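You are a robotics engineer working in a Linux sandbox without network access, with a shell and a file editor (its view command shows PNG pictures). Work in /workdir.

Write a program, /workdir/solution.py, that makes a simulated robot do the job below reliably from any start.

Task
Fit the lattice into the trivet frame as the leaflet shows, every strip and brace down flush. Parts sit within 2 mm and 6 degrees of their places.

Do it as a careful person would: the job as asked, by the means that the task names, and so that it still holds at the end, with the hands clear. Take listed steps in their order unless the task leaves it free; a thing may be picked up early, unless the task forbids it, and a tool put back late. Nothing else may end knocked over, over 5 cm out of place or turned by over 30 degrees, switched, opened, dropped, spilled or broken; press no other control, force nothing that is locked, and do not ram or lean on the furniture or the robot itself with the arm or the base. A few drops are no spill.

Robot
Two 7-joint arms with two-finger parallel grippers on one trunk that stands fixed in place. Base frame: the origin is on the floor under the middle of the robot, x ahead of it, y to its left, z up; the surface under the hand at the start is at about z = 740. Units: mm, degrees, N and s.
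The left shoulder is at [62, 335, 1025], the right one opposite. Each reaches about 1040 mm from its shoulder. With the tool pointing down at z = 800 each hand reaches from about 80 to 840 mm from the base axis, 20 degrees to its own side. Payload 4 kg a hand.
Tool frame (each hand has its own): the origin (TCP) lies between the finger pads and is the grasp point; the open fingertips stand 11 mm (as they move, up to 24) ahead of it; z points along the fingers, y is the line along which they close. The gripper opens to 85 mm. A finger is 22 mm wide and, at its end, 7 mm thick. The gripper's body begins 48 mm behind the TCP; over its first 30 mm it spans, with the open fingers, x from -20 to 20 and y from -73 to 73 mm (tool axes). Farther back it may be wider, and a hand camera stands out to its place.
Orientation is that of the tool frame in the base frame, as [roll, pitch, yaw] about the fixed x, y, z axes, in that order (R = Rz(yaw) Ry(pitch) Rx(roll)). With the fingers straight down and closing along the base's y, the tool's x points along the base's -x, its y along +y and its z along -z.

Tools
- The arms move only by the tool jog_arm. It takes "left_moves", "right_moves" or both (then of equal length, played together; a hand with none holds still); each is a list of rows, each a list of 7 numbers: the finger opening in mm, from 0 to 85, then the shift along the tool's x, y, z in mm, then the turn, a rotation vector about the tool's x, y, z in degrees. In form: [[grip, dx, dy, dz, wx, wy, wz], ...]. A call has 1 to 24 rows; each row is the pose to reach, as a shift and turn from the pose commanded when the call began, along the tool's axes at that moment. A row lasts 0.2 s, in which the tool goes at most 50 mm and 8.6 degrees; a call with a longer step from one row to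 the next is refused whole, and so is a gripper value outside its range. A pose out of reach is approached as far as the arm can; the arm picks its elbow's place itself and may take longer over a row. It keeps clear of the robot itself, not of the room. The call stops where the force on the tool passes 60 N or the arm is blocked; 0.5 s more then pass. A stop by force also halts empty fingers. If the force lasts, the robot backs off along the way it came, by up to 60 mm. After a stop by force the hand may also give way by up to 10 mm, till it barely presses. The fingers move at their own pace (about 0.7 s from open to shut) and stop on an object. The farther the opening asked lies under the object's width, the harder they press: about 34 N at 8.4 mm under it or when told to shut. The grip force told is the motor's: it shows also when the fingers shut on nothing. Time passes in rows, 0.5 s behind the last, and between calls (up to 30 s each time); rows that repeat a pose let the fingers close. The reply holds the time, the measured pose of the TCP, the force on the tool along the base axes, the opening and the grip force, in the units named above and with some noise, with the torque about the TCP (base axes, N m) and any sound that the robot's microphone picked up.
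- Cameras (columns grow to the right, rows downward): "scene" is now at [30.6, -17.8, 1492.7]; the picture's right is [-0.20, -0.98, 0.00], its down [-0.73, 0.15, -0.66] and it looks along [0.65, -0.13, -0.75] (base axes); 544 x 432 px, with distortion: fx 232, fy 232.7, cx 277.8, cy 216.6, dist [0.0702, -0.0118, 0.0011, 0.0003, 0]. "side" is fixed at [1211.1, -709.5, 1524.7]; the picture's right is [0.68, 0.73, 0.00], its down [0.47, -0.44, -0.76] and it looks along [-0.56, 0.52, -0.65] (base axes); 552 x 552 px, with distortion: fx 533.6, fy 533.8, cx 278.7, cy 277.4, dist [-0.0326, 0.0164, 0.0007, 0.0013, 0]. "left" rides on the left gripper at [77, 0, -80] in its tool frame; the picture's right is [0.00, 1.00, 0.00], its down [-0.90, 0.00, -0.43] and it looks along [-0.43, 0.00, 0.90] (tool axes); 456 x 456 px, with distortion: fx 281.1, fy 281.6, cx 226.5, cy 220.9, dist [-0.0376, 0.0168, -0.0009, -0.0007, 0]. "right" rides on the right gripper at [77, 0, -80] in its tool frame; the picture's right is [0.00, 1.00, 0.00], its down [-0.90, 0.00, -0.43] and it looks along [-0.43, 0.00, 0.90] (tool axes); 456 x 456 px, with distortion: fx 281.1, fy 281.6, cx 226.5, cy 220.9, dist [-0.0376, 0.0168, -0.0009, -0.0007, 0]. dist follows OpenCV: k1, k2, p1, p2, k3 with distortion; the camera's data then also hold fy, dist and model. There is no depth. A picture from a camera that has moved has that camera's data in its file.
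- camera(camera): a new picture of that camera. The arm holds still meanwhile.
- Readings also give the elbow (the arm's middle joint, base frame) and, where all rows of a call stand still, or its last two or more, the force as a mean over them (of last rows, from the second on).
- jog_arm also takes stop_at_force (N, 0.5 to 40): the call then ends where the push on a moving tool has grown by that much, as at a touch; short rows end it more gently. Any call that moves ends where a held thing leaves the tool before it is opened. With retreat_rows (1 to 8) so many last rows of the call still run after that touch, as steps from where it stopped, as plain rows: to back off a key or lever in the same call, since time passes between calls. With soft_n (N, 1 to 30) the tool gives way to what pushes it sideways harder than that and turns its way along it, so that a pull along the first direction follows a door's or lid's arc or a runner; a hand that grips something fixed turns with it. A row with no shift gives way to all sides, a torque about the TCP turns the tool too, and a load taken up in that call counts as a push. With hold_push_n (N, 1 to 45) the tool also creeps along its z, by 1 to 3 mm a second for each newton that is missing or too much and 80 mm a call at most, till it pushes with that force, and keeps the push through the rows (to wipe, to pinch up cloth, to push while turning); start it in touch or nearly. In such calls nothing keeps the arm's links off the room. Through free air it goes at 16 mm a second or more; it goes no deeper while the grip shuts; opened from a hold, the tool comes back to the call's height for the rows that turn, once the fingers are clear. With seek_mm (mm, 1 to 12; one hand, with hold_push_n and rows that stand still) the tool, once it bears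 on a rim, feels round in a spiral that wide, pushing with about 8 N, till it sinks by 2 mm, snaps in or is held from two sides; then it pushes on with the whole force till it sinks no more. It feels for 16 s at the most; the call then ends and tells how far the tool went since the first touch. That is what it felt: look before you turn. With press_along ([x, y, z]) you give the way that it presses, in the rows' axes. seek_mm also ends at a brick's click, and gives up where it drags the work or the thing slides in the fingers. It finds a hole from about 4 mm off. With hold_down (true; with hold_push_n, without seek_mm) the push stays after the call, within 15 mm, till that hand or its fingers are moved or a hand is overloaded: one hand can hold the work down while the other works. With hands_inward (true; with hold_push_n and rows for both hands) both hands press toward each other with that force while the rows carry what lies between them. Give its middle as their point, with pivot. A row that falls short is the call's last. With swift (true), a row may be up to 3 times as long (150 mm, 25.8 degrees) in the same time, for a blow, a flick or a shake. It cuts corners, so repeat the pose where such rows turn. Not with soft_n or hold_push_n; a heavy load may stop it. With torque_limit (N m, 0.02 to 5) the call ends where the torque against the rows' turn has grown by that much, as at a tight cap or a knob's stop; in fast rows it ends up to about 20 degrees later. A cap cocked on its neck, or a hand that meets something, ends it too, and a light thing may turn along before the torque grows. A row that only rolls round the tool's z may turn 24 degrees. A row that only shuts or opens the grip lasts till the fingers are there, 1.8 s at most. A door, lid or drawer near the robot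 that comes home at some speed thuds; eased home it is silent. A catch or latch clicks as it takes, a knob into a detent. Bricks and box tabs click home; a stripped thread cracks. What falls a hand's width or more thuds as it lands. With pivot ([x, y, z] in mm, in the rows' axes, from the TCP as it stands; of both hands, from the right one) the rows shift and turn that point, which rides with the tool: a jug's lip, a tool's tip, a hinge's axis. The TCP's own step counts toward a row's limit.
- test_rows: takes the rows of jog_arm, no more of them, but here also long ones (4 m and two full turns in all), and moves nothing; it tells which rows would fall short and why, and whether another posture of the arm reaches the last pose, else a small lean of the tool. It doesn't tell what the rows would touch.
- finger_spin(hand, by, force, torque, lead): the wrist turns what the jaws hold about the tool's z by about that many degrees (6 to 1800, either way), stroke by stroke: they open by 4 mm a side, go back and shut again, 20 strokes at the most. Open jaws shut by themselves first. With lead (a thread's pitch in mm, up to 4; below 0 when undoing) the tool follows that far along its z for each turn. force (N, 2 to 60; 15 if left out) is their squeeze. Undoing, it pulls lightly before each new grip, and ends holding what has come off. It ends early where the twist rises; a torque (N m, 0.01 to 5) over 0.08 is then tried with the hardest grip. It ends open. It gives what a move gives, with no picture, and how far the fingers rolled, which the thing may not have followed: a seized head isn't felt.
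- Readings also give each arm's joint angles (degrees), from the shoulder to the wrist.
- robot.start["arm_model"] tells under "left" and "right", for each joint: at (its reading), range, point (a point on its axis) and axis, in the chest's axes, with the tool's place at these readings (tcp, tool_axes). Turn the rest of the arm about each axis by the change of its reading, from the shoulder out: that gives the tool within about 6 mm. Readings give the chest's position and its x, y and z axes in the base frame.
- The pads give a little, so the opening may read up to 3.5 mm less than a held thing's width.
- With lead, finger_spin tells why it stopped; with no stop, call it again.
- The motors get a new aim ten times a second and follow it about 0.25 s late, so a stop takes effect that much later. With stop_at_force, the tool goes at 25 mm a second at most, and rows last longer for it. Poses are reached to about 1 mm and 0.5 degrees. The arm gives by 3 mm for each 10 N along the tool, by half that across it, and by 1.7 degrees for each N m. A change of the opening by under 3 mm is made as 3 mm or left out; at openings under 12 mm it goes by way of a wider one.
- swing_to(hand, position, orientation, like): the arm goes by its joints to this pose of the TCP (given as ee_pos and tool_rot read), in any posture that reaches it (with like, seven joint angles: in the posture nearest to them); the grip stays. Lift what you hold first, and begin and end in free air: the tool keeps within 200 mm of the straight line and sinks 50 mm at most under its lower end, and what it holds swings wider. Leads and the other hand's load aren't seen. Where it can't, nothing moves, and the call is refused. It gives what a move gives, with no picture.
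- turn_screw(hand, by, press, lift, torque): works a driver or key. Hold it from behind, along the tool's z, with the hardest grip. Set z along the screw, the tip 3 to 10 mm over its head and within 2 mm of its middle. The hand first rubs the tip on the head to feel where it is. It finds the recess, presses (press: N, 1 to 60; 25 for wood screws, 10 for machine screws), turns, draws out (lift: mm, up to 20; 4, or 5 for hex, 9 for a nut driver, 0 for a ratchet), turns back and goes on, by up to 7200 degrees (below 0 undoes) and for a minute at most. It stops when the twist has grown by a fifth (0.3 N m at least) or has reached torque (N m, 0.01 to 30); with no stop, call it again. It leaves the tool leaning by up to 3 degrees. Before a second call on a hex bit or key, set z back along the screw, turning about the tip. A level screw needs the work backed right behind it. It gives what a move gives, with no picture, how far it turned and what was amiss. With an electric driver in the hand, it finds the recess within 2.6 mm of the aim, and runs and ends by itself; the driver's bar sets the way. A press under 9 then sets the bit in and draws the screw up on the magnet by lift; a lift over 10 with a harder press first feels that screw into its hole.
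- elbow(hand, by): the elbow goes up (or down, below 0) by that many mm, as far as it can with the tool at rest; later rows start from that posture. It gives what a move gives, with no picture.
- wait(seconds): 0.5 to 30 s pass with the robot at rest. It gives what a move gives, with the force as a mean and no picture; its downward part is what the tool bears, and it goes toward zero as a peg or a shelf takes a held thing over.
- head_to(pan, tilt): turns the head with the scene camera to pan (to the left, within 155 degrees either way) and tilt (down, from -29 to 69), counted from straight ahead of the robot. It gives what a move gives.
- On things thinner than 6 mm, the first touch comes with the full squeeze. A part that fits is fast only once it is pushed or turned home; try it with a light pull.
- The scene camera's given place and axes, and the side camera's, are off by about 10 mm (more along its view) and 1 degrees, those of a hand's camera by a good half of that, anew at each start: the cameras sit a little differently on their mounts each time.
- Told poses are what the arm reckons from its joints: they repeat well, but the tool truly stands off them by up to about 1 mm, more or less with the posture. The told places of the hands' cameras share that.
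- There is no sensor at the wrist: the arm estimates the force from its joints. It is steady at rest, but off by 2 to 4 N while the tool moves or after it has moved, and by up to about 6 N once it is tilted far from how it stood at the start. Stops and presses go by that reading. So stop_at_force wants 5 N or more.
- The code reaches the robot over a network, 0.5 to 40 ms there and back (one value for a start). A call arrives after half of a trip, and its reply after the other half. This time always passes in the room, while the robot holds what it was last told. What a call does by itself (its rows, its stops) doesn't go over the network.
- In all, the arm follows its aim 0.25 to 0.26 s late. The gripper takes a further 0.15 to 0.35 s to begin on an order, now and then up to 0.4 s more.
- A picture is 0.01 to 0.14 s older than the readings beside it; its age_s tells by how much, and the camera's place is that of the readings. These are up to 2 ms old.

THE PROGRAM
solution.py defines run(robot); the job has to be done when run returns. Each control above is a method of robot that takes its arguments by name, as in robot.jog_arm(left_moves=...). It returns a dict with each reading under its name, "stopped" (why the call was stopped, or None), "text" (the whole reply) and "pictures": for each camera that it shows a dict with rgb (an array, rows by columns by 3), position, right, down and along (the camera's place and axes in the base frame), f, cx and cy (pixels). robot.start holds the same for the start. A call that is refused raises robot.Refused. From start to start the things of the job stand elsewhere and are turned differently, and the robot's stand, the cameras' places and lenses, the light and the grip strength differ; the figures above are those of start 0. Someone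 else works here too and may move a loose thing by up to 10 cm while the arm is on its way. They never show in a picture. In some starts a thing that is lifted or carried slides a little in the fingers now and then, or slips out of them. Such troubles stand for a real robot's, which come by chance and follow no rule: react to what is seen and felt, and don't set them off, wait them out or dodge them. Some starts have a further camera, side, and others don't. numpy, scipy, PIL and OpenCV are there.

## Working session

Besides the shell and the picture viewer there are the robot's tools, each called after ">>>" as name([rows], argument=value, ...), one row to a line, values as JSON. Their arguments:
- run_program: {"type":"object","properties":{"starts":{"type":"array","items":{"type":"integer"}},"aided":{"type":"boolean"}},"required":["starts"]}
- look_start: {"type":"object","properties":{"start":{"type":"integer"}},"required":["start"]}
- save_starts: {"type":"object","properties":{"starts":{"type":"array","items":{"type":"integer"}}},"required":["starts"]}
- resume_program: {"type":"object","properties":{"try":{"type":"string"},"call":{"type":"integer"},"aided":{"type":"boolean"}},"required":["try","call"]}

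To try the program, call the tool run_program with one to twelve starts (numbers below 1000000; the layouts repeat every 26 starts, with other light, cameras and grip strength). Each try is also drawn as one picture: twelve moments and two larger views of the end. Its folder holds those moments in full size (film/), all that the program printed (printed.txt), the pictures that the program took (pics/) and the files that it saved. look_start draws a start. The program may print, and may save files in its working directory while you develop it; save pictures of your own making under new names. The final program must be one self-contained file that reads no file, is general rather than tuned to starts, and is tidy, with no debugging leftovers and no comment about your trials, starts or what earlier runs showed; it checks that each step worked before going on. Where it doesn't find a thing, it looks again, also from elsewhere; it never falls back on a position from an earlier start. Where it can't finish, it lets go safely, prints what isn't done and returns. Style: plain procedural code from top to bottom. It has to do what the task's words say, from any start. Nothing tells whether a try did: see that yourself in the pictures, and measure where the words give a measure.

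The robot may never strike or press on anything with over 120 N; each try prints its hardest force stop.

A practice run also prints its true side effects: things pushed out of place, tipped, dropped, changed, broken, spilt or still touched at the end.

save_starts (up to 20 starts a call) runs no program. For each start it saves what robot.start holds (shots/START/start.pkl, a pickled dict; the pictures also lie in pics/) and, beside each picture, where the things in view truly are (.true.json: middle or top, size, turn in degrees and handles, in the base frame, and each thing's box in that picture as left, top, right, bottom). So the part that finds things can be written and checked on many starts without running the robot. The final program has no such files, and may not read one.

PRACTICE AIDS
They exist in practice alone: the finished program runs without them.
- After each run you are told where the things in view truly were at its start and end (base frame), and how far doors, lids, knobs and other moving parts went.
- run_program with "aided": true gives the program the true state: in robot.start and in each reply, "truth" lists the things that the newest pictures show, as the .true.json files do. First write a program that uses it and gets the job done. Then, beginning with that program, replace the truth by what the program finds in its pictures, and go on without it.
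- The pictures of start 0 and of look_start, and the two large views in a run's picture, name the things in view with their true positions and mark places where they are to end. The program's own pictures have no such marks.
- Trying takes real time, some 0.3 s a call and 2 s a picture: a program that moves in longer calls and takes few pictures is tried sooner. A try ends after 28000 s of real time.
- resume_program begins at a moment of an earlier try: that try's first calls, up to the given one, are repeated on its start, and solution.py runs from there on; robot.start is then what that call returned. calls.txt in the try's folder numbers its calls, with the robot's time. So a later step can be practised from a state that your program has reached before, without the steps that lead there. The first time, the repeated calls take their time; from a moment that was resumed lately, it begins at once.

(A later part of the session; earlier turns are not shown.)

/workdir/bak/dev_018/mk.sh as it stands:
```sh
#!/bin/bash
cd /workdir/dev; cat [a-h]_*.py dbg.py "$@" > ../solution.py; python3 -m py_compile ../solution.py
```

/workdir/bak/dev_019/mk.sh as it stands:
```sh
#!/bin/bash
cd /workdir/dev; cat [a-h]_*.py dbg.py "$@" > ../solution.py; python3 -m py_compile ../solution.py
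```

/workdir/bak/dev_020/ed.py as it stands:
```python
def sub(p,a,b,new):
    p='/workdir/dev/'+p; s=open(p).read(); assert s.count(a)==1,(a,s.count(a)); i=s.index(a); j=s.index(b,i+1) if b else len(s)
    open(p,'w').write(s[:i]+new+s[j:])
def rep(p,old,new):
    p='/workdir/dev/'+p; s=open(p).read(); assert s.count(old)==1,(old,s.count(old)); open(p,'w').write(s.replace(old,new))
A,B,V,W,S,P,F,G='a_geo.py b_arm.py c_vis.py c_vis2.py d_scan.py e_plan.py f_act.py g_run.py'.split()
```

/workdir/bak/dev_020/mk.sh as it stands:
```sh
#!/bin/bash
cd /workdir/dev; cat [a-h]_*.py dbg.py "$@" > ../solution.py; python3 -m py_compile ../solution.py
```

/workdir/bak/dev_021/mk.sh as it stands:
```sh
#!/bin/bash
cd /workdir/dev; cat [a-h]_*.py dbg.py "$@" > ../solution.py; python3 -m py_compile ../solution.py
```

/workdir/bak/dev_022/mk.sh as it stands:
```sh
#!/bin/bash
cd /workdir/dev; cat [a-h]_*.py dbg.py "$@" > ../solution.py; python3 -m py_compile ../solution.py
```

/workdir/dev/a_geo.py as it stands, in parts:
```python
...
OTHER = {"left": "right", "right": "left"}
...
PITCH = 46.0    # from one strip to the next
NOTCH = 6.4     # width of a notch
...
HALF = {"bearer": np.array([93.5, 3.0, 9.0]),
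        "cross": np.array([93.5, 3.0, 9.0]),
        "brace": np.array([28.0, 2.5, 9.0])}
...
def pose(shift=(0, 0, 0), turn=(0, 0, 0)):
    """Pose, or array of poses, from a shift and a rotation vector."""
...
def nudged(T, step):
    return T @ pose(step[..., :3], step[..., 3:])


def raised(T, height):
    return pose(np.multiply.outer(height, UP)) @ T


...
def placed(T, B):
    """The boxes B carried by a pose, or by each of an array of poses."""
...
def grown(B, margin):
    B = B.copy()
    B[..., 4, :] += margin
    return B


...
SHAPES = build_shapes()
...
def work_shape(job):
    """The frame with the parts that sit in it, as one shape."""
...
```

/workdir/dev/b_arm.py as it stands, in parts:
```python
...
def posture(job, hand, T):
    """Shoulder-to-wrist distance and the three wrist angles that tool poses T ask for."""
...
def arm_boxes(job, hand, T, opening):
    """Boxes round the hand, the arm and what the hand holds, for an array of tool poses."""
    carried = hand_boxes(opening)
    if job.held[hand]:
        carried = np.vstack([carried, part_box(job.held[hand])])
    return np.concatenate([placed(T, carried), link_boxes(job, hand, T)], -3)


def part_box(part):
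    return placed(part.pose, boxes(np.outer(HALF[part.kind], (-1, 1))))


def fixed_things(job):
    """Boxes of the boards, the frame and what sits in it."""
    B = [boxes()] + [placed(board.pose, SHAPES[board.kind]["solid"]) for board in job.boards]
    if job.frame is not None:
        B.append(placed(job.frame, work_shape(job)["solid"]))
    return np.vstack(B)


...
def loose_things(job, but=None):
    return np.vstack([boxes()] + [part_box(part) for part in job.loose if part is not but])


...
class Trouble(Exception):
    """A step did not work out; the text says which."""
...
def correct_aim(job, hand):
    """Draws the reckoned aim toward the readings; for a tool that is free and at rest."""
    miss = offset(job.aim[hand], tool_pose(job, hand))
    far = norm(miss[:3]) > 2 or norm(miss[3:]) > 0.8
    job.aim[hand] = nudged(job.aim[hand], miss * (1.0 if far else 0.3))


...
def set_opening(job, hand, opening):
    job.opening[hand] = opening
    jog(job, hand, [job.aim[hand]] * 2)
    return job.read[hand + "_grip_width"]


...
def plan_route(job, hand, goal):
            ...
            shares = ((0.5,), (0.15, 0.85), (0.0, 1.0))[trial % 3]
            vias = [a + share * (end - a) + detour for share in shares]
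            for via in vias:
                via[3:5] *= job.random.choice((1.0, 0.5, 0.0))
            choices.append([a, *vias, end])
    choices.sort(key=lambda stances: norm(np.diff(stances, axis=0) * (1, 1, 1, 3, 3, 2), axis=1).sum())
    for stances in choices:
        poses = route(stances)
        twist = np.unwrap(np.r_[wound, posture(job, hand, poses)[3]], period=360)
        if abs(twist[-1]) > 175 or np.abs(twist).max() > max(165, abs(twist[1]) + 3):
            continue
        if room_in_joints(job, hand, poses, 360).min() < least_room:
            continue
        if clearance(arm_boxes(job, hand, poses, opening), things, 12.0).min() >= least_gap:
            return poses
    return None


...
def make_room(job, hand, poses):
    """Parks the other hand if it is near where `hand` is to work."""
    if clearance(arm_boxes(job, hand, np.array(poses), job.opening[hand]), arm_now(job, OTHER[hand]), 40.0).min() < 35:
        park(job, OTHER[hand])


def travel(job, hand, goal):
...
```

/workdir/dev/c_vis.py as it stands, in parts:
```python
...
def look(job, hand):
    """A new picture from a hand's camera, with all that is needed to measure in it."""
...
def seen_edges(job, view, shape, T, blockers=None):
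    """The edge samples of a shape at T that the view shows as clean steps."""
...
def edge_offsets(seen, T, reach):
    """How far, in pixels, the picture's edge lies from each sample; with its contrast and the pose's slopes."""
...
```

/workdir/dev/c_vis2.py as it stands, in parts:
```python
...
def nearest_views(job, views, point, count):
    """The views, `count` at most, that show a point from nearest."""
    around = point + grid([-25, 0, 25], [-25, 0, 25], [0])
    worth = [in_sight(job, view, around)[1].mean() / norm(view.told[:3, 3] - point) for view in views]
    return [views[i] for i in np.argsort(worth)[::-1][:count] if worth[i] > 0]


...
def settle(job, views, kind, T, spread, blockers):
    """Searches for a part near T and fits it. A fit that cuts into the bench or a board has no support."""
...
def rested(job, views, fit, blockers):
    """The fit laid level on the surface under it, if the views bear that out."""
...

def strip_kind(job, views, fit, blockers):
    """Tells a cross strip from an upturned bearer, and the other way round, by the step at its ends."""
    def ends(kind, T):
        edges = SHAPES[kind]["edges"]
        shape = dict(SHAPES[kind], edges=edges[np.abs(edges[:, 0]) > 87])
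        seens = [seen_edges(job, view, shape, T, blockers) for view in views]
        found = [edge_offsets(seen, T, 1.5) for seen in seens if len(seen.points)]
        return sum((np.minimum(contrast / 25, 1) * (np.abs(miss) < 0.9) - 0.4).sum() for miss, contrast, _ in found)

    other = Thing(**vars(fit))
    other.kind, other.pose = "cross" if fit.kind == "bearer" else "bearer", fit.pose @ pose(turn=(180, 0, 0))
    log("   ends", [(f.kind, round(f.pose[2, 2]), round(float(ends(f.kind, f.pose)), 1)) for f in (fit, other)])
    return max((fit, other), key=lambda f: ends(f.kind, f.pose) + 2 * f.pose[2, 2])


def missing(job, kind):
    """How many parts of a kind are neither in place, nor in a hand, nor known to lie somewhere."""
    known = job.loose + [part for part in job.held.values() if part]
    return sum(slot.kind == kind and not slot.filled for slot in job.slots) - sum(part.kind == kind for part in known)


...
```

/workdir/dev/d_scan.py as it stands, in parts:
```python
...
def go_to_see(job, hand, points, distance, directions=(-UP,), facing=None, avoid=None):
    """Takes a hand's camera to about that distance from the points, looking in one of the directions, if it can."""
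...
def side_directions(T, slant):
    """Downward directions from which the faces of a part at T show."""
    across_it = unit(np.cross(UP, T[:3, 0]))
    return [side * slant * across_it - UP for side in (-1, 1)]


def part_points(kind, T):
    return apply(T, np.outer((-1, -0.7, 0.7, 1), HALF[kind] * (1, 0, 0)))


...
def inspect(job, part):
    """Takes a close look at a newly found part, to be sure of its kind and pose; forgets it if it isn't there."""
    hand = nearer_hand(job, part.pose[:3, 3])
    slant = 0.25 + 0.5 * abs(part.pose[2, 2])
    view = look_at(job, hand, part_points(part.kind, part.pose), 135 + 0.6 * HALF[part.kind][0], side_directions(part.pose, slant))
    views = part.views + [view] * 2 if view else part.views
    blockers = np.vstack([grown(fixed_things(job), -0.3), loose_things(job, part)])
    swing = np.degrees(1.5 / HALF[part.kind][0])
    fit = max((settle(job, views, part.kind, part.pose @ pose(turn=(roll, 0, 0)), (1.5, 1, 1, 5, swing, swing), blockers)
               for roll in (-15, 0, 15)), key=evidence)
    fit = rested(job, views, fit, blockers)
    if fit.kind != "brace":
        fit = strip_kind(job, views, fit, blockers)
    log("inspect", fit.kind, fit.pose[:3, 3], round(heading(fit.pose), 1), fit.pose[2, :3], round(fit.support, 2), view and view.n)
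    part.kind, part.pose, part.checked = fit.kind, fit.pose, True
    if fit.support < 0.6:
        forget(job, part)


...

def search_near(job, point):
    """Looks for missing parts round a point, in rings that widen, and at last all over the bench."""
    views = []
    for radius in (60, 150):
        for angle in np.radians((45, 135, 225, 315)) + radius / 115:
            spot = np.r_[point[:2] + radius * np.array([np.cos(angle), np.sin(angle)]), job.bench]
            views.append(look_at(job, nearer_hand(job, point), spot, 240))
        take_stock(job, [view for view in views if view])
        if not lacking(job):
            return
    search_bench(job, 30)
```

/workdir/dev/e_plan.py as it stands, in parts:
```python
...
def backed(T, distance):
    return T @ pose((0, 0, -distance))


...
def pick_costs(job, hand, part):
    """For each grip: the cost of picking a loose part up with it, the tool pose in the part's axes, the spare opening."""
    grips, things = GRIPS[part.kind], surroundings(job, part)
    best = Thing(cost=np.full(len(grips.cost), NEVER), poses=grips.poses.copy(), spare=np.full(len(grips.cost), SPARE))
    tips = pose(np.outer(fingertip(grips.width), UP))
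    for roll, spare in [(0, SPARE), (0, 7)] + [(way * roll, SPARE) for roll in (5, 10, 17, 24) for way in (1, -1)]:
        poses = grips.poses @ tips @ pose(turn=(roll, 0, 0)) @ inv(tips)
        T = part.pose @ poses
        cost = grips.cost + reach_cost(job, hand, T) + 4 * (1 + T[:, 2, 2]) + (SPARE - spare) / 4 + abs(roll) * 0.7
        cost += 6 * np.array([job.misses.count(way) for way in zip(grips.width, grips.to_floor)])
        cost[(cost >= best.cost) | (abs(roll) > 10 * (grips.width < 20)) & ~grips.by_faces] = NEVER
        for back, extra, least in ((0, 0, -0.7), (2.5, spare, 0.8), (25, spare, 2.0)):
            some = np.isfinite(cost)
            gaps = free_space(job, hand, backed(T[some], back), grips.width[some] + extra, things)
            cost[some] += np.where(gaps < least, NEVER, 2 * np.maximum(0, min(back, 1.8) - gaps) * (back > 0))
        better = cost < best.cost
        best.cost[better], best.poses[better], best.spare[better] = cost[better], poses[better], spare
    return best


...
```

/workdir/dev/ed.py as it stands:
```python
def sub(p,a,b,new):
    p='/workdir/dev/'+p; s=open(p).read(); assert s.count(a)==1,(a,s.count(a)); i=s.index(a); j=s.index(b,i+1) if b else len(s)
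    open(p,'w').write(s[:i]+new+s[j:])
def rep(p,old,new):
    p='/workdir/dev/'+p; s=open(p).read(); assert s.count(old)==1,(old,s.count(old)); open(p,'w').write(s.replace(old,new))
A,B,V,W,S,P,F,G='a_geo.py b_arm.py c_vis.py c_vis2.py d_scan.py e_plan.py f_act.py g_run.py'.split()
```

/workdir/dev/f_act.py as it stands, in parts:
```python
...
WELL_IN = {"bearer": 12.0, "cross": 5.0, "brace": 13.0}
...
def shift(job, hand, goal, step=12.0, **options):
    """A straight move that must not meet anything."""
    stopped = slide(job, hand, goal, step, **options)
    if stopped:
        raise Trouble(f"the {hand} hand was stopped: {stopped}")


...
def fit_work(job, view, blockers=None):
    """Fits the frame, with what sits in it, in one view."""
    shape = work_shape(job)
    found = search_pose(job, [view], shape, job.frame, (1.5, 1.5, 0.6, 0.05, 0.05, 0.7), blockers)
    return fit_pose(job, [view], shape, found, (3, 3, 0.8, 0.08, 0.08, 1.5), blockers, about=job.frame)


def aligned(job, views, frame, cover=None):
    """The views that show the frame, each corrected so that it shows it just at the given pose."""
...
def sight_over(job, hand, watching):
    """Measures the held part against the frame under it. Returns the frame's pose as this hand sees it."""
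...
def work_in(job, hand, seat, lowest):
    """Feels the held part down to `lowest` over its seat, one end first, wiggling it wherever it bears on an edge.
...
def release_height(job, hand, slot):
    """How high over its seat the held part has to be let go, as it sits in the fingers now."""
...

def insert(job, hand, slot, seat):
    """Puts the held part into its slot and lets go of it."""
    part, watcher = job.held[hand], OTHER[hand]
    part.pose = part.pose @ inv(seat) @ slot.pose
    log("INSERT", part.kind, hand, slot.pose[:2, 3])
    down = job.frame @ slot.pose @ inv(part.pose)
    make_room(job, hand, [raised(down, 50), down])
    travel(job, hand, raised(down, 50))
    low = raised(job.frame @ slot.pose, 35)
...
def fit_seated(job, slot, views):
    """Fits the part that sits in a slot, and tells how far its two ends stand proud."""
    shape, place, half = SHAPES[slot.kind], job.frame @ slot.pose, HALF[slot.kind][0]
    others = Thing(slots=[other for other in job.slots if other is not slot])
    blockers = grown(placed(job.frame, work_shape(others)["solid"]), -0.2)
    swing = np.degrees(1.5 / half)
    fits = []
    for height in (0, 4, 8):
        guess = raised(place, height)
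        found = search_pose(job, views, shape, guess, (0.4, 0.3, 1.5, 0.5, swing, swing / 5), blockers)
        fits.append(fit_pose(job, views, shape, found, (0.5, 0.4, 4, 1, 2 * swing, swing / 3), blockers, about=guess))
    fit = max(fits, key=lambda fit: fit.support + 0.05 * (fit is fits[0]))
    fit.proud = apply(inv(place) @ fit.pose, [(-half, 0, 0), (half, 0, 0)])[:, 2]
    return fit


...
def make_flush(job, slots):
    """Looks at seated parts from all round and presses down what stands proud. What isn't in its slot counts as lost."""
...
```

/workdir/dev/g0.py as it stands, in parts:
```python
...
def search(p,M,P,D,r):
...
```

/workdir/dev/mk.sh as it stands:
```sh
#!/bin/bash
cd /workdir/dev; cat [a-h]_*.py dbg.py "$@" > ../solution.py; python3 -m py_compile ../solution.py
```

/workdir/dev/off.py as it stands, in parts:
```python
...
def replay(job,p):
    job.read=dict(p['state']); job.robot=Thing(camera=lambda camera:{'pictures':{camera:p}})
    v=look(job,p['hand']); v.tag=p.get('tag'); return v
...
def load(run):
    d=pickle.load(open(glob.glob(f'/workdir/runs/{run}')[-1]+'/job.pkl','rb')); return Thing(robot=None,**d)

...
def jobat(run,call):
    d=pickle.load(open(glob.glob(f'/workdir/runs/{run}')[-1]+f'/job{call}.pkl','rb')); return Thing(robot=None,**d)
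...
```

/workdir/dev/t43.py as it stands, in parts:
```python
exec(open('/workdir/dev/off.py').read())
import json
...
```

>>> resume_program(try="036_start2610", call=1090)

```text
start 2610: the program ran to its end; ended at 1540 s after 1 calls; force stops 0; side effects: none; picture: runs/038_start2610/film.png
truly, at the start (base frame, mm): trivet frame middle [683.0, -23.0, 754.0], turned -7.0 degrees; bearer strip middle [755.0, -295.0, 760.0], turned 90.0 degrees; cross strip middle [623.0, -295.0, 760.0], turned 90.0 degrees; bearer strip middle [711.0, -295.0, 760.0], turned 90.0 degrees; cross strip middle [579.0, -295.0, 760.0], turned 90.0 degrees; bearer strip middle [667.0, -295.0, 760.0], turned 90.0 degrees; cross strip middle [535.0, -295.0, 760.0], turned 90.0 degrees; cherry brace middle [757.0, 236.0, 760.0], turned 165.0 degrees; cherry brace middle [637.0, 256.0, 760.0], turned 9.0 degrees; cherry brace middle [608.0, 199.0, 760.0], turned 117.0 degrees; cherry brace middle [538.0, 171.0, 742.0], turned 87.0 degrees; cherry brace middle [729.0, 350.0, 749.0], turned 7.0 degrees; cherry brace middle [661.0, 196.0, 760.0], turned 78.0 degrees; cherry brace middle [785.0, 276.0, 742.0], turned 62.0 degrees; cherry brace middle [570.0, 334.0, 760.0], turned 82.0 degrees; trivet leaflet middle [390.0, -32.0, 873.0], turned 89.0 degrees
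truly, at the end (base frame, mm): trivet frame middle [618.0, 9.0, 754.0], turned -8.0 degrees; bearer strip middle [624.0, 55.0, 759.0], turned -8.0 degrees; cross strip middle [664.0, 3.0, 759.0], turned 82.0 degrees; bearer strip middle [612.0, -37.0, 759.0], turned -8.0 degrees; cross strip middle [572.0, 15.0, 759.0], turned -98.0 degrees; bearer strip middle [618.0, 9.0, 759.0], turned -8.0 degrees; cross strip middle [618.0, 9.0, 759.0], turned -98.0 degrees; cherry brace middle [631.0, -62.0, 759.0], turned 37.0 degrees; cherry brace middle [547.0, -5.0, 759.0], turned -53.0 degrees; cherry brace middle [586.0, -57.0, 759.0], turned 127.0 degrees; cherry brace middle [514.0, 244.0, 742.0], turned 87.0 degrees; cherry brace middle [690.0, 22.0, 759.0], turned -53.0 degrees; cherry brace middle [553.0, 41.0, 759.0], turned 37.0 degrees; cherry brace middle [683.0, -23.0, 759.0], turned 37.0 degrees; cherry brace middle [605.0, 80.0, 759.0], turned 37.0 degrees; brace board middle [660.0, 240.0, 748.0], turned 90.0 degrees
stopped None
clock 1539.2
left_ee_pos [557.5, 244.2, 809.5]
left_tool_rot [-179.9, 0.0, -179.9]
left_contact_force [0.0, -0.1, 0.1]
left_wrist_torque [-0.05, -0.14, -0.1]
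left_grip_width 85.2
left_finger_force 0.0
left_joint angles [10.8, 41.7, 1.9, 92.8, -1.9, 45.6, 171.9]
left_elbow [336.0, 283.2, 1339.0]
right_ee_pos [520.8, -539.8, 960.7]
right_tool_rot [180.0, 0.3, 40.2]
right_contact_force [0.6, 0.2, -0.1]
right_wrist_torque [-0.08, 0.08, 0.03]
right_grip_width 0.0
right_finger_force 21.2
right_joint angles [-6.7, 32.3, 29.4, 81.9, -15.9, 70.1, 77.9]
right_elbow [285.2, -363.1, 1378.9]
left joints allow a turn about the tool's z of [50.0, -360.0]
chest position [-0.1, -0.0, 1024.7]
chest axes [[1.0, 0.0, 0.0], [0.0, 1.0, 0.0], [0.0, 0.0, 1.0]]
head pan, tilt [7.6, 50.9]
clock: 1540.2
left_ee_pos: [557.7, 244.0, 809.4]
left_tool_rot: [-179.9, 0.0, -179.9]
left_contact_force: [0.0, -0.2, 0.0]
left_mean force: [-0.05, -0.17, -0.01]
left_wrist_torque: [-0.04, -0.14, -0.1]
left_grip_width: 85.2
left_finger_force: 0.1
left_joint angles: [10.8, 41.7, 2.0, 92.7, -2.0, 45.6, 171.9]
left_elbow: [336.0, 283.2, 1339.0]
right_ee_pos: [520.8, -539.8, 960.8]
right_tool_rot: [180.0, 0.3, 40.2]
right_contact_force: [0.6, 0.4, -0.1]
right_mean force: [0.64, 0.33, -0.12]
right_wrist_torque: [-0.1, 0.07, 0.03]
right_grip_width: 0.0
right_finger_force: 20.2
right_joint angles: [-6.7, 32.2, 29.4, 81.9, -15.9, 70.1, 77.9]
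right_elbow: [285.2, -363.1, 1378.9]
chest position: [-0.1, -0.0, 1024.7]
chest axes: [[1.0, 0.0, 0.0], [0.0, 1.0, 0.0], [0.0, 0.0, 1.0]]
head pan, tilt: [7.6, 50.9]
```

```bash
cd /workdir && export OMP_NUM_THREADS=1 && python3 - <<'E'
exec(open('dev/ed.py').read())
rep(B,'''posture(job, hand, poses)[3]], period=360)
        if abs(twist[-1]) > 175 or np.abs(twist).max() > max(165, abs(twist[1]) + 3):''','''posture(job, hand, poses)[3]], period=360)[1:]
        if abs(twist[-1]) > 175 or np.abs(twist).max() > max(165, abs(twist[0]) + 3):''')
sub(W,'def strip_kind(','def missing(','''def marks_seen(job, views, kind, T, blockers):
    """How well the views bear out the notches and the ends of a strip of that kind at T."""
    edges = SHAPES[kind]["edges"]
    along = np.abs(edges[:, 0])
    telling = (along > 87) | (np.minimum(along, np.abs(along - PITCH)) < NOTCH / 2 + 0.1)
    seens = [seen_edges(job, view, dict(SHAPES[kind], edges=edges[telling]), T, blockers) for view in views]
    found = [edge_offsets(seen, T, 1.5) for seen in seens if len(seen.points)]
    return sum((np.minimum(contrast / 25, 1) * (np.abs(miss) < 0.9) - 0.4).sum() for miss, contrast, _ in found)


def strip_kind(job, views, fit, blockers):
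    """Tells which side of a strip has the notches, and by the step at its ends whether it is a cross strip."""
    options = [Thing(kind=kind, pose=fit.pose @ pose(turn=(roll, 0, 0)), support=fit.support)
               for kind in ("bearer", "cross") for roll in (0, 180)]
    log("   marks", [(f.kind, round(f.pose[2, 2]), round(float(marks_seen(job, views, f.kind, f.pose, blockers)))) for f in options])
    return max(options, key=lambda strip: marks_seen(job, views, strip.kind, strip.pose, blockers) + 2 * strip.pose[2, 2])


''')
E
cat > dev/t44.py <<'E'
exec(open('/workdir/dev/off.py').read())
import re
def log(*a): pass
for d in sorted(glob.glob('/workdir/runs/03[47]*/log.txt')):
    run=d.split('/')[-2]; txt=open(d).read(); blks=txt.split('-- call'); V=lib_dev.views(run); out=[]
    for k,blk in enumerate(blks[:-1]):
        ms=re.findall(r'inspect (bearer|cross) \[(.*?)\].* (\d+)\n',blk)
        if not ms: continue
        job=jobat(run,blks[k+1].split()[0])
        last=int(ms[0][2]); sv=[replay(job,p) for p in V[max(0,last-30):last] if 'survey' in p['tag'] or 'search_near' in p['tag']]
        for kind,at,n in ms:
            part=min(job.loose,key=lambda p:norm(p.pose[:3,3]-np.array(at.split(),float)))
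            views=nearest_views(job,sv,part.pose[:3,3],3)+[replay(job,V[int(n)])]*2
            blockers=np.vstack([grown(fixed_things(job), -0.3), loose_things(job, part)])
            res=[]
            for k0,r0 in ((kind,0),(kind,180),({'bearer':'cross','cross':'bearer'}[kind],0)):
                sw=np.degrees(1.5/93.5)
                fit=max((settle(job,views,k0,part.pose@pose(turn=(r0+roll,0,0)),(1.5,1,1,5,sw,sw),blockers) for roll in (-15,0,15)),key=evidence)
                fit=rested(job,views,fit,blockers)
                sc={(kk,r):marks_seen(job,views,kk,fit.pose@pose(turn=(r-r0,0,0)),blockers) for kk in ('bearer','cross') for r in (0,180)}
                true=sc.pop((kind,0)); res.append(f"{fit.support:.2f}:{true:4.0f}/{max(sc.values()):4.0f}")
            print(run[4:],kind[:5],n,round(part.pose[2,2]),*res)
E
python3 dev/t44.py > /tmp/t44.txt; wc -l /tmp/t44.txt; python3 - <<'E'
import re
rows=[]
for l in open('/tmp/t44.txt'):
    m=re.findall(r'(\d\.\d\d): *(-?\d+)/ *(-?\d+)',l); rows.append((min(int(a)-int(b) for _,a,b in m),l))
for r in sorted(rows)[:14]: print(r[0],r[1],end='')
print(sorted(r[0] for r in rows)[len(rows)//2])
E
```

```text
80 /tmp/t44.txt
-30 start2606 cross 42 1 0.95: 180/ 145 0.69: -41/ -11 0.73: 182/ 147
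-1 start2617 cross 113 0 0.67:  98/  77 0.00: -23/ -22 0.50:  96/  80
2 start2603 cross 43 1 0.85: 138/ 110 0.60: -23/ -25 0.65:  88/  65
6 start2606 cross 122 1 0.88:  41/  21 0.62: -25/ -31 0.70:  37/  18
8 start2607 cross 41 1 0.94: 101/  76 0.66:  38/  30 0.72:  90/  70
11 start2614 cross 53 1 0.81: 114/  73 0.57: -16/ -27 0.64: 103/  64
12 start2607 cross 42 1 0.91: 107/  72 0.61: -29/ -41 0.68: 107/  70
14 start12 cross 101 1 0.91: 165/ 142 0.69: 117/ 103 0.76: 165/ 141
16 start12 cross 43 1 0.94: 134/ 102 0.65:  93/  77 0.72: 136/ 102
18 start2617 cross 119 0 0.67:  68/  49 0.30:  48/  30 0.45:  68/  49
19 start12 cross 40 1 0.89: 147/ 127 0.55: 149/ 130 0.64: 150/ 129
20 start2610 cross 40 1 0.92: 187/ 165 0.65: 183/ 163 0.72: 188/ 166
21 start2614 cross 51 1 0.92: 172/ 151 0.70: 172/ 147 0.69: 174/ 152
21 start2614 cross 52 1 0.88: 154/ 128 0.59:  92/  71 0.65: 163/ 138
49
```

```bash
cd /workdir && export OMP_NUM_THREADS=1 && cat > dev/t45.py <<'E'
exec(open('/workdir/dev/off.py').read())
import re,json
def log(*a): pass
out={'bearer':[],'cross':[],'lbearer':[],'lcross':[]}
def both(job,views,kind,T,b): return [round(float(marks_seen(job,views,kind,T@pose(turn=(r,0,0)),b))) for r in (0,180)]
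def seat_test(job,slot,views):
    place=job.frame@slot.pose
    views=aligned(job,views,job.frame,grown(placed(place, SHAPES[slot.kind]["solid"]), 1.5))
    fit=fit_seated(job,slot,views)
    others = Thing(slots=[other for other in job.slots if other is not slot])
    b = grown(placed(job.frame, work_shape(others)["solid"]), -0.2)
    return both(job,views,slot.kind,fit.pose,b),fit.support
for d in sorted(glob.glob('/workdir/runs/03[47]*/log.txt')):
    run=d.split('/')[-2]; txt=open(d).read(); blks=txt.split('-- call'); V=lib_dev.views(run)
    for k,blk in enumerate(blks[:-1]):
        m=re.search(r'INSERT (bearer|cross) \w+ \[(.*?)\]',blk); s=re.search(r'seated \[(.*?)\]',blk)
        if m and s:
            job=jobat(run,blks[k+1].split()[0])
            slot=min([s for s in job.slots if s.kind==m[1]],key=lambda s:norm(s.pose[:2,3]-np.array(m[2].split(),float)))
            r,_=seat_test(job,slot,[replay(job,V[int(n)]) for n in s[1].split(',')]); out[m[1]].append(r[0]-r[1])
        m=re.search(r'PICK (bearer|cross) \[(.*?)\]',blk); s=re.search(r'last look (\d+) \S+ \S+ \[(.*?)\]',blk)
        if m and s:
            job=jobat(run,blk.split()[0]); part=min(job.loose,key=lambda p:norm(p.pose[:3,3]-np.array(m[2].split(),float)))
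            b=np.vstack([grown(fixed_things(job), -0.3), loose_things(job, part)])
            r=both(job,[replay(job,V[int(s[1])])],m[1],nudged(part.pose,np.array(s[2].split(),float)),b); out['l'+m[1]].append(r[0]-r[1])
for k,v in out.items(): print(k,sorted(v))
def pic(n,h,like):
    p=json.load(open(f'runs/036_start2603/pics/{n}_{h}.json')); p={k:np.array(v) if isinstance(v,list) else v for k,v in p.items()}
    p['rgb']=cv2.imread(f'runs/036_start2603/pics/{n}_{h}.png')[...,::-1].copy(); p['hand']=h; p['state']=like; return p
blks=open('runs/037_start2603/log.txt').read().split('-- call')
job=jobat('037_start2603',[b for b in blks if 'PICK cross' in b][0].split()[0])
st=dict(job.read); st['left_ee_pos']=[0,900,1500]; st['right_ee_pos']=[0,-900,1500]; st['left_grip_width']=60; st['right_grip_width']=85
for slot in job.slots[:3]: print(seat_test(job,slot,[replay(job,pic(396,'left',st)),replay(job,pic(397,'right',st))]))
E
python3 dev/t45.py
```

```text
bearer [34, 37, 37, 39, 40, 40, 40, 41, 43, 43, 44, 44, 44, 44, 46, 47, 47, 48, 48, 48, 49, 50, 51, 51, 55, 59, 62, 62, 63, 64, 68, 68, 69]
cross [4, 4, 9, 12, 13, 15, 17, 18, 20, 20, 23, 23, 26, 27, 28, 28, 29, 29, 30, 30, 32, 32, 32, 32, 33, 35, 35, 37, 39, 41, 43, 45, 46]
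lbearer [8, 9, 14, 15, 15, 15, 16, 16, 16, 16, 17, 17, 17, 17, 17, 17, 18, 19, 19, 20, 20, 20, 20, 20, 20, 20, 20, 20, 21, 21, 21, 21, 23, 23, 23, 25, 28, 40]
lcross [-14, -13, -8, -8, -3, -2, -1, -1, 0, 0, 0, 0, 0, 1, 1, 1, 1, 1, 1, 1, 2, 2, 2, 2, 3, 3, 4, 4, 4, 5, 5, 6, 9, 51, 55, 63, 66, 66, 72, 72, 73]
([68, 10], np.float64(0.8885572139303483))
([65, 4], np.float64(0.9529411764705882))
([26, 53], np.float64(0.7551724137931034))
```

```bash
cd /workdir && export OMP_NUM_THREADS=1 && python3 - <<'E'
exec(open('dev/ed.py').read())
rep(S,'''    fit = max((settle(job, views, part.kind, part.pose @ pose(turn=(roll, 0, 0)), (1.5, 1, 1, 5, swing, swing), blockers)
               for roll in (-15, 0, 15)), key=evidence)
''','''    kinds, sides = (("brace",), (0,)) if part.kind == "brace" else (("bearer", "cross"), (0, 180))
    fit = max((settle(job, views, kind, part.pose @ pose(turn=(side + roll, 0, 0)), (1.5, 1, 1, 5, swing, swing), blockers)
               for kind in kinds for side in sides for roll in (-15, 0, 15)), key=evidence)
''')
rep(W,'''def missing(''','''def upside_down(job, views, kind, T, blockers):
    """Whether the views show a strip's notches on the other side than where they would be at T."""
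    own, other = (marks_seen(job, views, kind, T @ pose(turn=(roll, 0, 0)), blockers) for roll in (0, 180))
    log("   sides", round(float(own)), round(float(other)))
    return other > own + 10


def missing(''')
sub(F,'def insert(','    swing = np.degrees(1.5 / half)','''def draw_out(job, hand, height):
    """Draws the held part up out of its slot. Where the frame comes along, it sets both back and returns False."""
    start = job.aim[hand]
    shift(job, hand, raised(start, 30 - height), 4.0)
    view = look(job, hand)
    free = fit_work(job, view, grown(placed(view.tool, part_box(job.held[hand])), 3)).support > 0.6
    log("  drawn out", view.n, free)
    shift(job, hand, raised(start, 50 - height if free else 2), 4.0)
    return free


def insert(job, hand, slot, seat):
    """Puts the held part into its slot and lets go of it."""
    part, watcher = job.held[hand], OTHER[hand]
    part.pose = part.pose @ inv(seat) @ slot.pose
    log("INSERT", part.kind, hand, slot.pose[:2, 3])
    down = job.frame @ slot.pose @ inv(part.pose)
    make_room(job, hand, [raised(down, 50), down])
    travel(job, hand, raised(down, 50))
    low = raised(job.frame @ slot.pose, 35)
    sweep = np.vstack(arm_boxes(job, hand, np.array([down, backed(down, 65)]), 60.0))
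    watching = any(go_to_see(job, watcher, part_points(part.kind, low), distance, side_directions(low, 0.9), avoid=sweep)
                   for distance in (200, 270))
    frame = sight_over(job, hand, watching)
    release_height(job, hand, slot)
    shift(job, hand, raised(frame @ slot.pose @ inv(part.pose), 28))
    correct_aim(job, hand)
    frame = sight_over(job, hand, watching)
    lowest = release_height(job, hand, slot)
    height = work_in(job, hand, frame @ slot.pose, lowest)
    if height > WELL_IN[part.kind] and draw_out(job, hand, height):
        part.failures += 1
        raise Trouble(f"the {part.kind} did not go in")
    if lowest == 0:
        shift(job, hand, raised(job.aim[hand], 1.0))
    job.held[hand], slot.filled, job.misses = None, True, []
    set_opening(job, hand, part.width + 8)
    shift(job, hand, backed(job.aim[hand], 20), 5.0)
    job.opening[hand] = 60.0
    shift(job, hand, backed(job.aim[hand], 45))
    log("  released", lowest, round(height, 1))
    check_seated(job, hand, slot, watching)


def check_seated(job, hand, slot, watching):
    """Looks whether the part that was just let go sits in its slot, flush and the right way up."""
    place = job.frame @ slot.pose
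    views = [look(job, hand)]
    if watching:
        views.append(look(job, OTHER[hand]))
    elif go_to_see(job, hand, part_points(slot.kind, place), 170, side_directions(place, 0.8)):
        views.append(look(job, hand))
    views = aligned(job, views, job.frame, grown(placed(place, SHAPES[slot.kind]["solid"]), 1.5))
    fit = fit_seated(job, slot, views)
    log("  seated", [v.n for v in views], round(fit.support, 2), fit.proud)
    if slot.kind != "brace" and upside_down(job, views, slot.kind, fit.pose, rest_of_work(job, slot)):
        slot.filled, job.last_seen = False, place[:3, 3]
        raise Trouble(f"a {slot.kind} went in upside down")
    if fit.support < 0.7 or fit.proud.max() > 2.5:
        make_flush(job, [slot])


def rest_of_work(job, slot):
    """Boxes of the frame and of what sits in its other slots."""
    others = Thing(slots=[other for other in job.slots if other is not slot])
    return grown(placed(job.frame, work_shape(others)["solid"]), -0.2)


def fit_seated(job, slot, views):
    """Fits the part that sits in a slot, and tells how far its two ends stand proud."""
    shape, place, half = SHAPES[slot.kind], job.frame @ slot.pose, HALF[slot.kind][0]
    blockers = rest_of_work(job, slot)
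''')
rep(P,'''        for back, extra, least in ((0, 0, -0.7), (2.5, spare, 0.8), (25, spare, 2.0)):''','''        for back, extra, least, wanted in ((0, 0, -0.7, -0.7), (2.5, spare, 0.8, 3.4), (25, spare, 2.0, 2.0)):''')
rep(P,'''2 * np.maximum(0, min(back, 1.8) - gaps) * (back > 0))''','''2 * np.maximum(0, wanted - gaps))''')
E
cat > dev/x30.py <<'E'

_inspect = inspect
_FLIP = []
def inspect(job, part):
    _inspect(job, part)
    if part.kind == "bearer" and not _FLIP:
        _FLIP.append(1); part.pose = part.pose @ pose(turn=(180, 0, 0)); log("HARNESS flipped")
E
bash dev/mk.sh x30.py; cat dev/t35.py | head -30
```

```text
exec(open('/workdir/dev/off.py').read())
for d in sorted(glob.glob('runs/033_*')):
    call=0
    for l in open(d+'/log.txt'):
        if l.startswith('-- call'): call=int(l.split()[2])
        if l.startswith(('NUDGE','PICK')):
            job=jobat(d.split('/')[1],call)
            for part in job.loose:
                if on_frame(job,part) and part.kind=='brace':
                    g=GRIPS['brace']; out=[]
                    for h in HANDS:
                        p=pick_costs(job,h,part); i=p.cost.argmin()
                        tip=p.poses[i]@(0,0,fingertip(g.width[i]),1)
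                        out.append(f"{np.isfinite(p.cost).sum()} {p.cost[i]:.1f} w{g.width[i]:.0f} {tip[:3].round(1)} r{offset(g.poses[i],p.poses[i])[3]:.0f}")
                    print(d[5:],call,l.split()[0],apply(inv(job.frame),part.pose[:3,3]).round(),part.pose[2,:3],*out,sep=' | ')
```

>>> run_program(starts=[2603,2614])

```text
start 2603: the program ran to its end; ended at 1293 s after 963 calls; force stops 0; side effects: none; picture: runs/039_start2603/film.png
truly, at the start (base frame, mm): trivet frame middle [710.0, -118.0, 754.0], turned -103.0 degrees; bearer strip middle [755.0, -395.0, 760.0], turned 90.0 degrees; cross strip middle [623.0, -395.0, 760.0], turned 90.0 degrees; bearer strip middle [711.0, -395.0, 760.0], turned 90.0 degrees; cross strip middle [536.0, -420.0, 760.0], turned 47.0 degrees; bearer strip middle [667.0, -395.0, 760.0], turned 90.0 degrees; cross strip middle [685.0, -284.0, 760.0], turned -180.0 degrees; cherry brace middle [697.0, 121.0, 760.0], turned -48.0 degrees; cherry brace middle [781.0, 248.0, 749.0], turned -81.0 degrees; cherry brace middle [635.0, 92.0, 760.0], turned 90.0 degrees; cherry brace middle [541.0, 230.0, 742.0], turned 101.0 degrees; cherry brace middle [783.0, 99.0, 749.0], turned 156.0 degrees; cherry brace middle [700.0, 275.0, 742.0], turned -33.0 degrees; cherry brace middle [596.0, 255.0, 756.0], turned -77.0 degrees; cherry brace middle [544.0, 65.0, 749.0], turned 89.0 degrees; trivet leaflet middle [400.0, -120.0, 873.0], turned 90.0 degrees
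truly, at the end (base frame, mm): trivet frame middle [705.0, -115.0, 754.0], turned -104.0 degrees; bearer strip middle [705.0, -115.0, 759.0], turned -103.0 degrees; cross strip middle [705.0, -115.0, 759.0], turned 166.0 degrees; bearer strip middle [749.0, -126.0, 759.0], turned 76.0 degrees; cross strip middle [715.0, -70.0, 759.0], turned 166.0 degrees; bearer strip middle [660.0, -104.0, 759.0], turned -104.0 degrees; cross strip middle [694.0, -160.0, 759.0], turned -14.0 degrees; cherry brace middle [666.0, -177.0, 759.0], turned -59.0 degrees; cherry brace middle [766.0, -153.0, 759.0], turned -149.0 degrees; cherry brace middle [632.0, -121.0, 759.0], turned 122.0 degrees; cherry brace middle [643.0, -77.0, 759.0], turned 31.0 degrees; cherry brace middle [777.0, -109.0, 759.0], turned 122.0 degrees; cherry brace middle [743.0, -53.0, 759.0], turned -59.0 degrees; cherry brace middle [699.0, -42.0, 759.0], turned -149.0 degrees; cherry brace middle [711.0, -187.0, 759.0], turned 31.0 degrees; strip board middle [645.0, -395.0, 748.0], turned 90.0 degrees
Trouble: a bearer went in upside down.
Done: all strips and braces sit flush in the frame.

start 2614: the program ran to its end; ended at 1352 s after 939 calls; force stops 0; side effects: none; picture: runs/039_start2614/film.png
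truly, at the start (base frame, mm): trivet frame middle [564.0, 7.0, 754.0], turned -2.0 degrees; bearer strip middle [495.0, 295.0, 760.0], turned -90.0 degrees; cross strip middle [735.0, 353.0, 760.0], turned -92.0 degrees; bearer strip middle [539.0, 295.0, 760.0], turned -90.0 degrees; cross strip middle [671.0, 295.0, 760.0], turned -90.0 degrees; bearer strip middle [597.0, 234.0, 760.0], turned -82.0 degrees; cross strip middle [715.0, 295.0, 760.0], turned -90.0 degrees; cherry brace middle [547.0, -220.0, 760.0], turned -100.0 degrees; cherry brace middle [579.0, -334.0, 760.0], turned 3.0 degrees; cherry brace middle [466.0, -318.0, 755.0], turned 11.0 degrees; cherry brace middle [708.0, -182.0, 742.0], turned -92.0 degrees; cherry brace middle [514.0, -268.0, 760.0], turned 92.0 degrees; cherry brace middle [602.0, -249.0, 760.0], turned 161.0 degrees; cherry brace middle [464.0, -205.0, 742.0], turned -119.0 degrees; cherry brace middle [665.0, -288.0, 760.0], turned -90.0 degrees; strip board middle [605.0, 295.0, 748.0], turned -90.0 degrees
truly, at the end (base frame, mm): trivet frame middle [564.0, 7.0, 754.0], turned -2.0 degrees; bearer strip middle [565.0, 53.0, 759.0], turned -2.0 degrees; cross strip middle [610.0, 6.0, 759.0], turned -92.0 degrees; bearer strip middle [564.0, 7.0, 759.0], turned 178.0 degrees; cross strip middle [563.0, 7.0, 759.0], turned -92.0 degrees; bearer strip middle [562.0, -39.0, 759.0], turned 178.0 degrees; cross strip middle [518.0, 9.0, 759.0], turned -92.0 degrees; cherry brace middle [538.0, -61.0, 759.0], turned 132.0 degrees; cherry brace middle [496.0, 33.0, 759.0], turned 43.0 degrees; cherry brace middle [584.0, -62.0, 759.0], turned -137.0 degrees; cherry brace middle [589.0, 75.0, 759.0], turned -47.0 degrees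; cherry brace middle [543.0, 77.0, 759.0], turned -137.0 degrees; cherry brace middle [632.0, -18.0, 759.0], turned -137.0 degrees; cherry brace middle [633.0, 28.0, 759.0], turned 133.0 degrees; cherry brace middle [494.0, -13.0, 759.0], turned 133.0 degrees; strip board middle [605.0, 295.0, 748.0], turned -90.0 degrees
Trouble: a bearer went in upside down.
Done: all strips and braces sit flush in the frame.
```

```bash
cd /workdir && mkdir -p bak/dev_039 && cp dev/[a-h]_*.py bak/dev_039/ && grep -h "sides" runs/039*/log.txt | tr '\n' ' '; grep -c "held \[[0-9]*, " runs/039*/log.txt; bash dev/mk.sh
```

```text
   sides 71 32    sides 68 31    sides 22 48    sides 67 27    sides 49 17    sides 36 6    sides 33 7    sides 96 35    sides 89 36    sides 30 58    sides 90 40    sides 29 27    sides 40 30    sides 40 34 runs/039_start2603/log.txt:30
runs/039_start2614/log.txt:30
```

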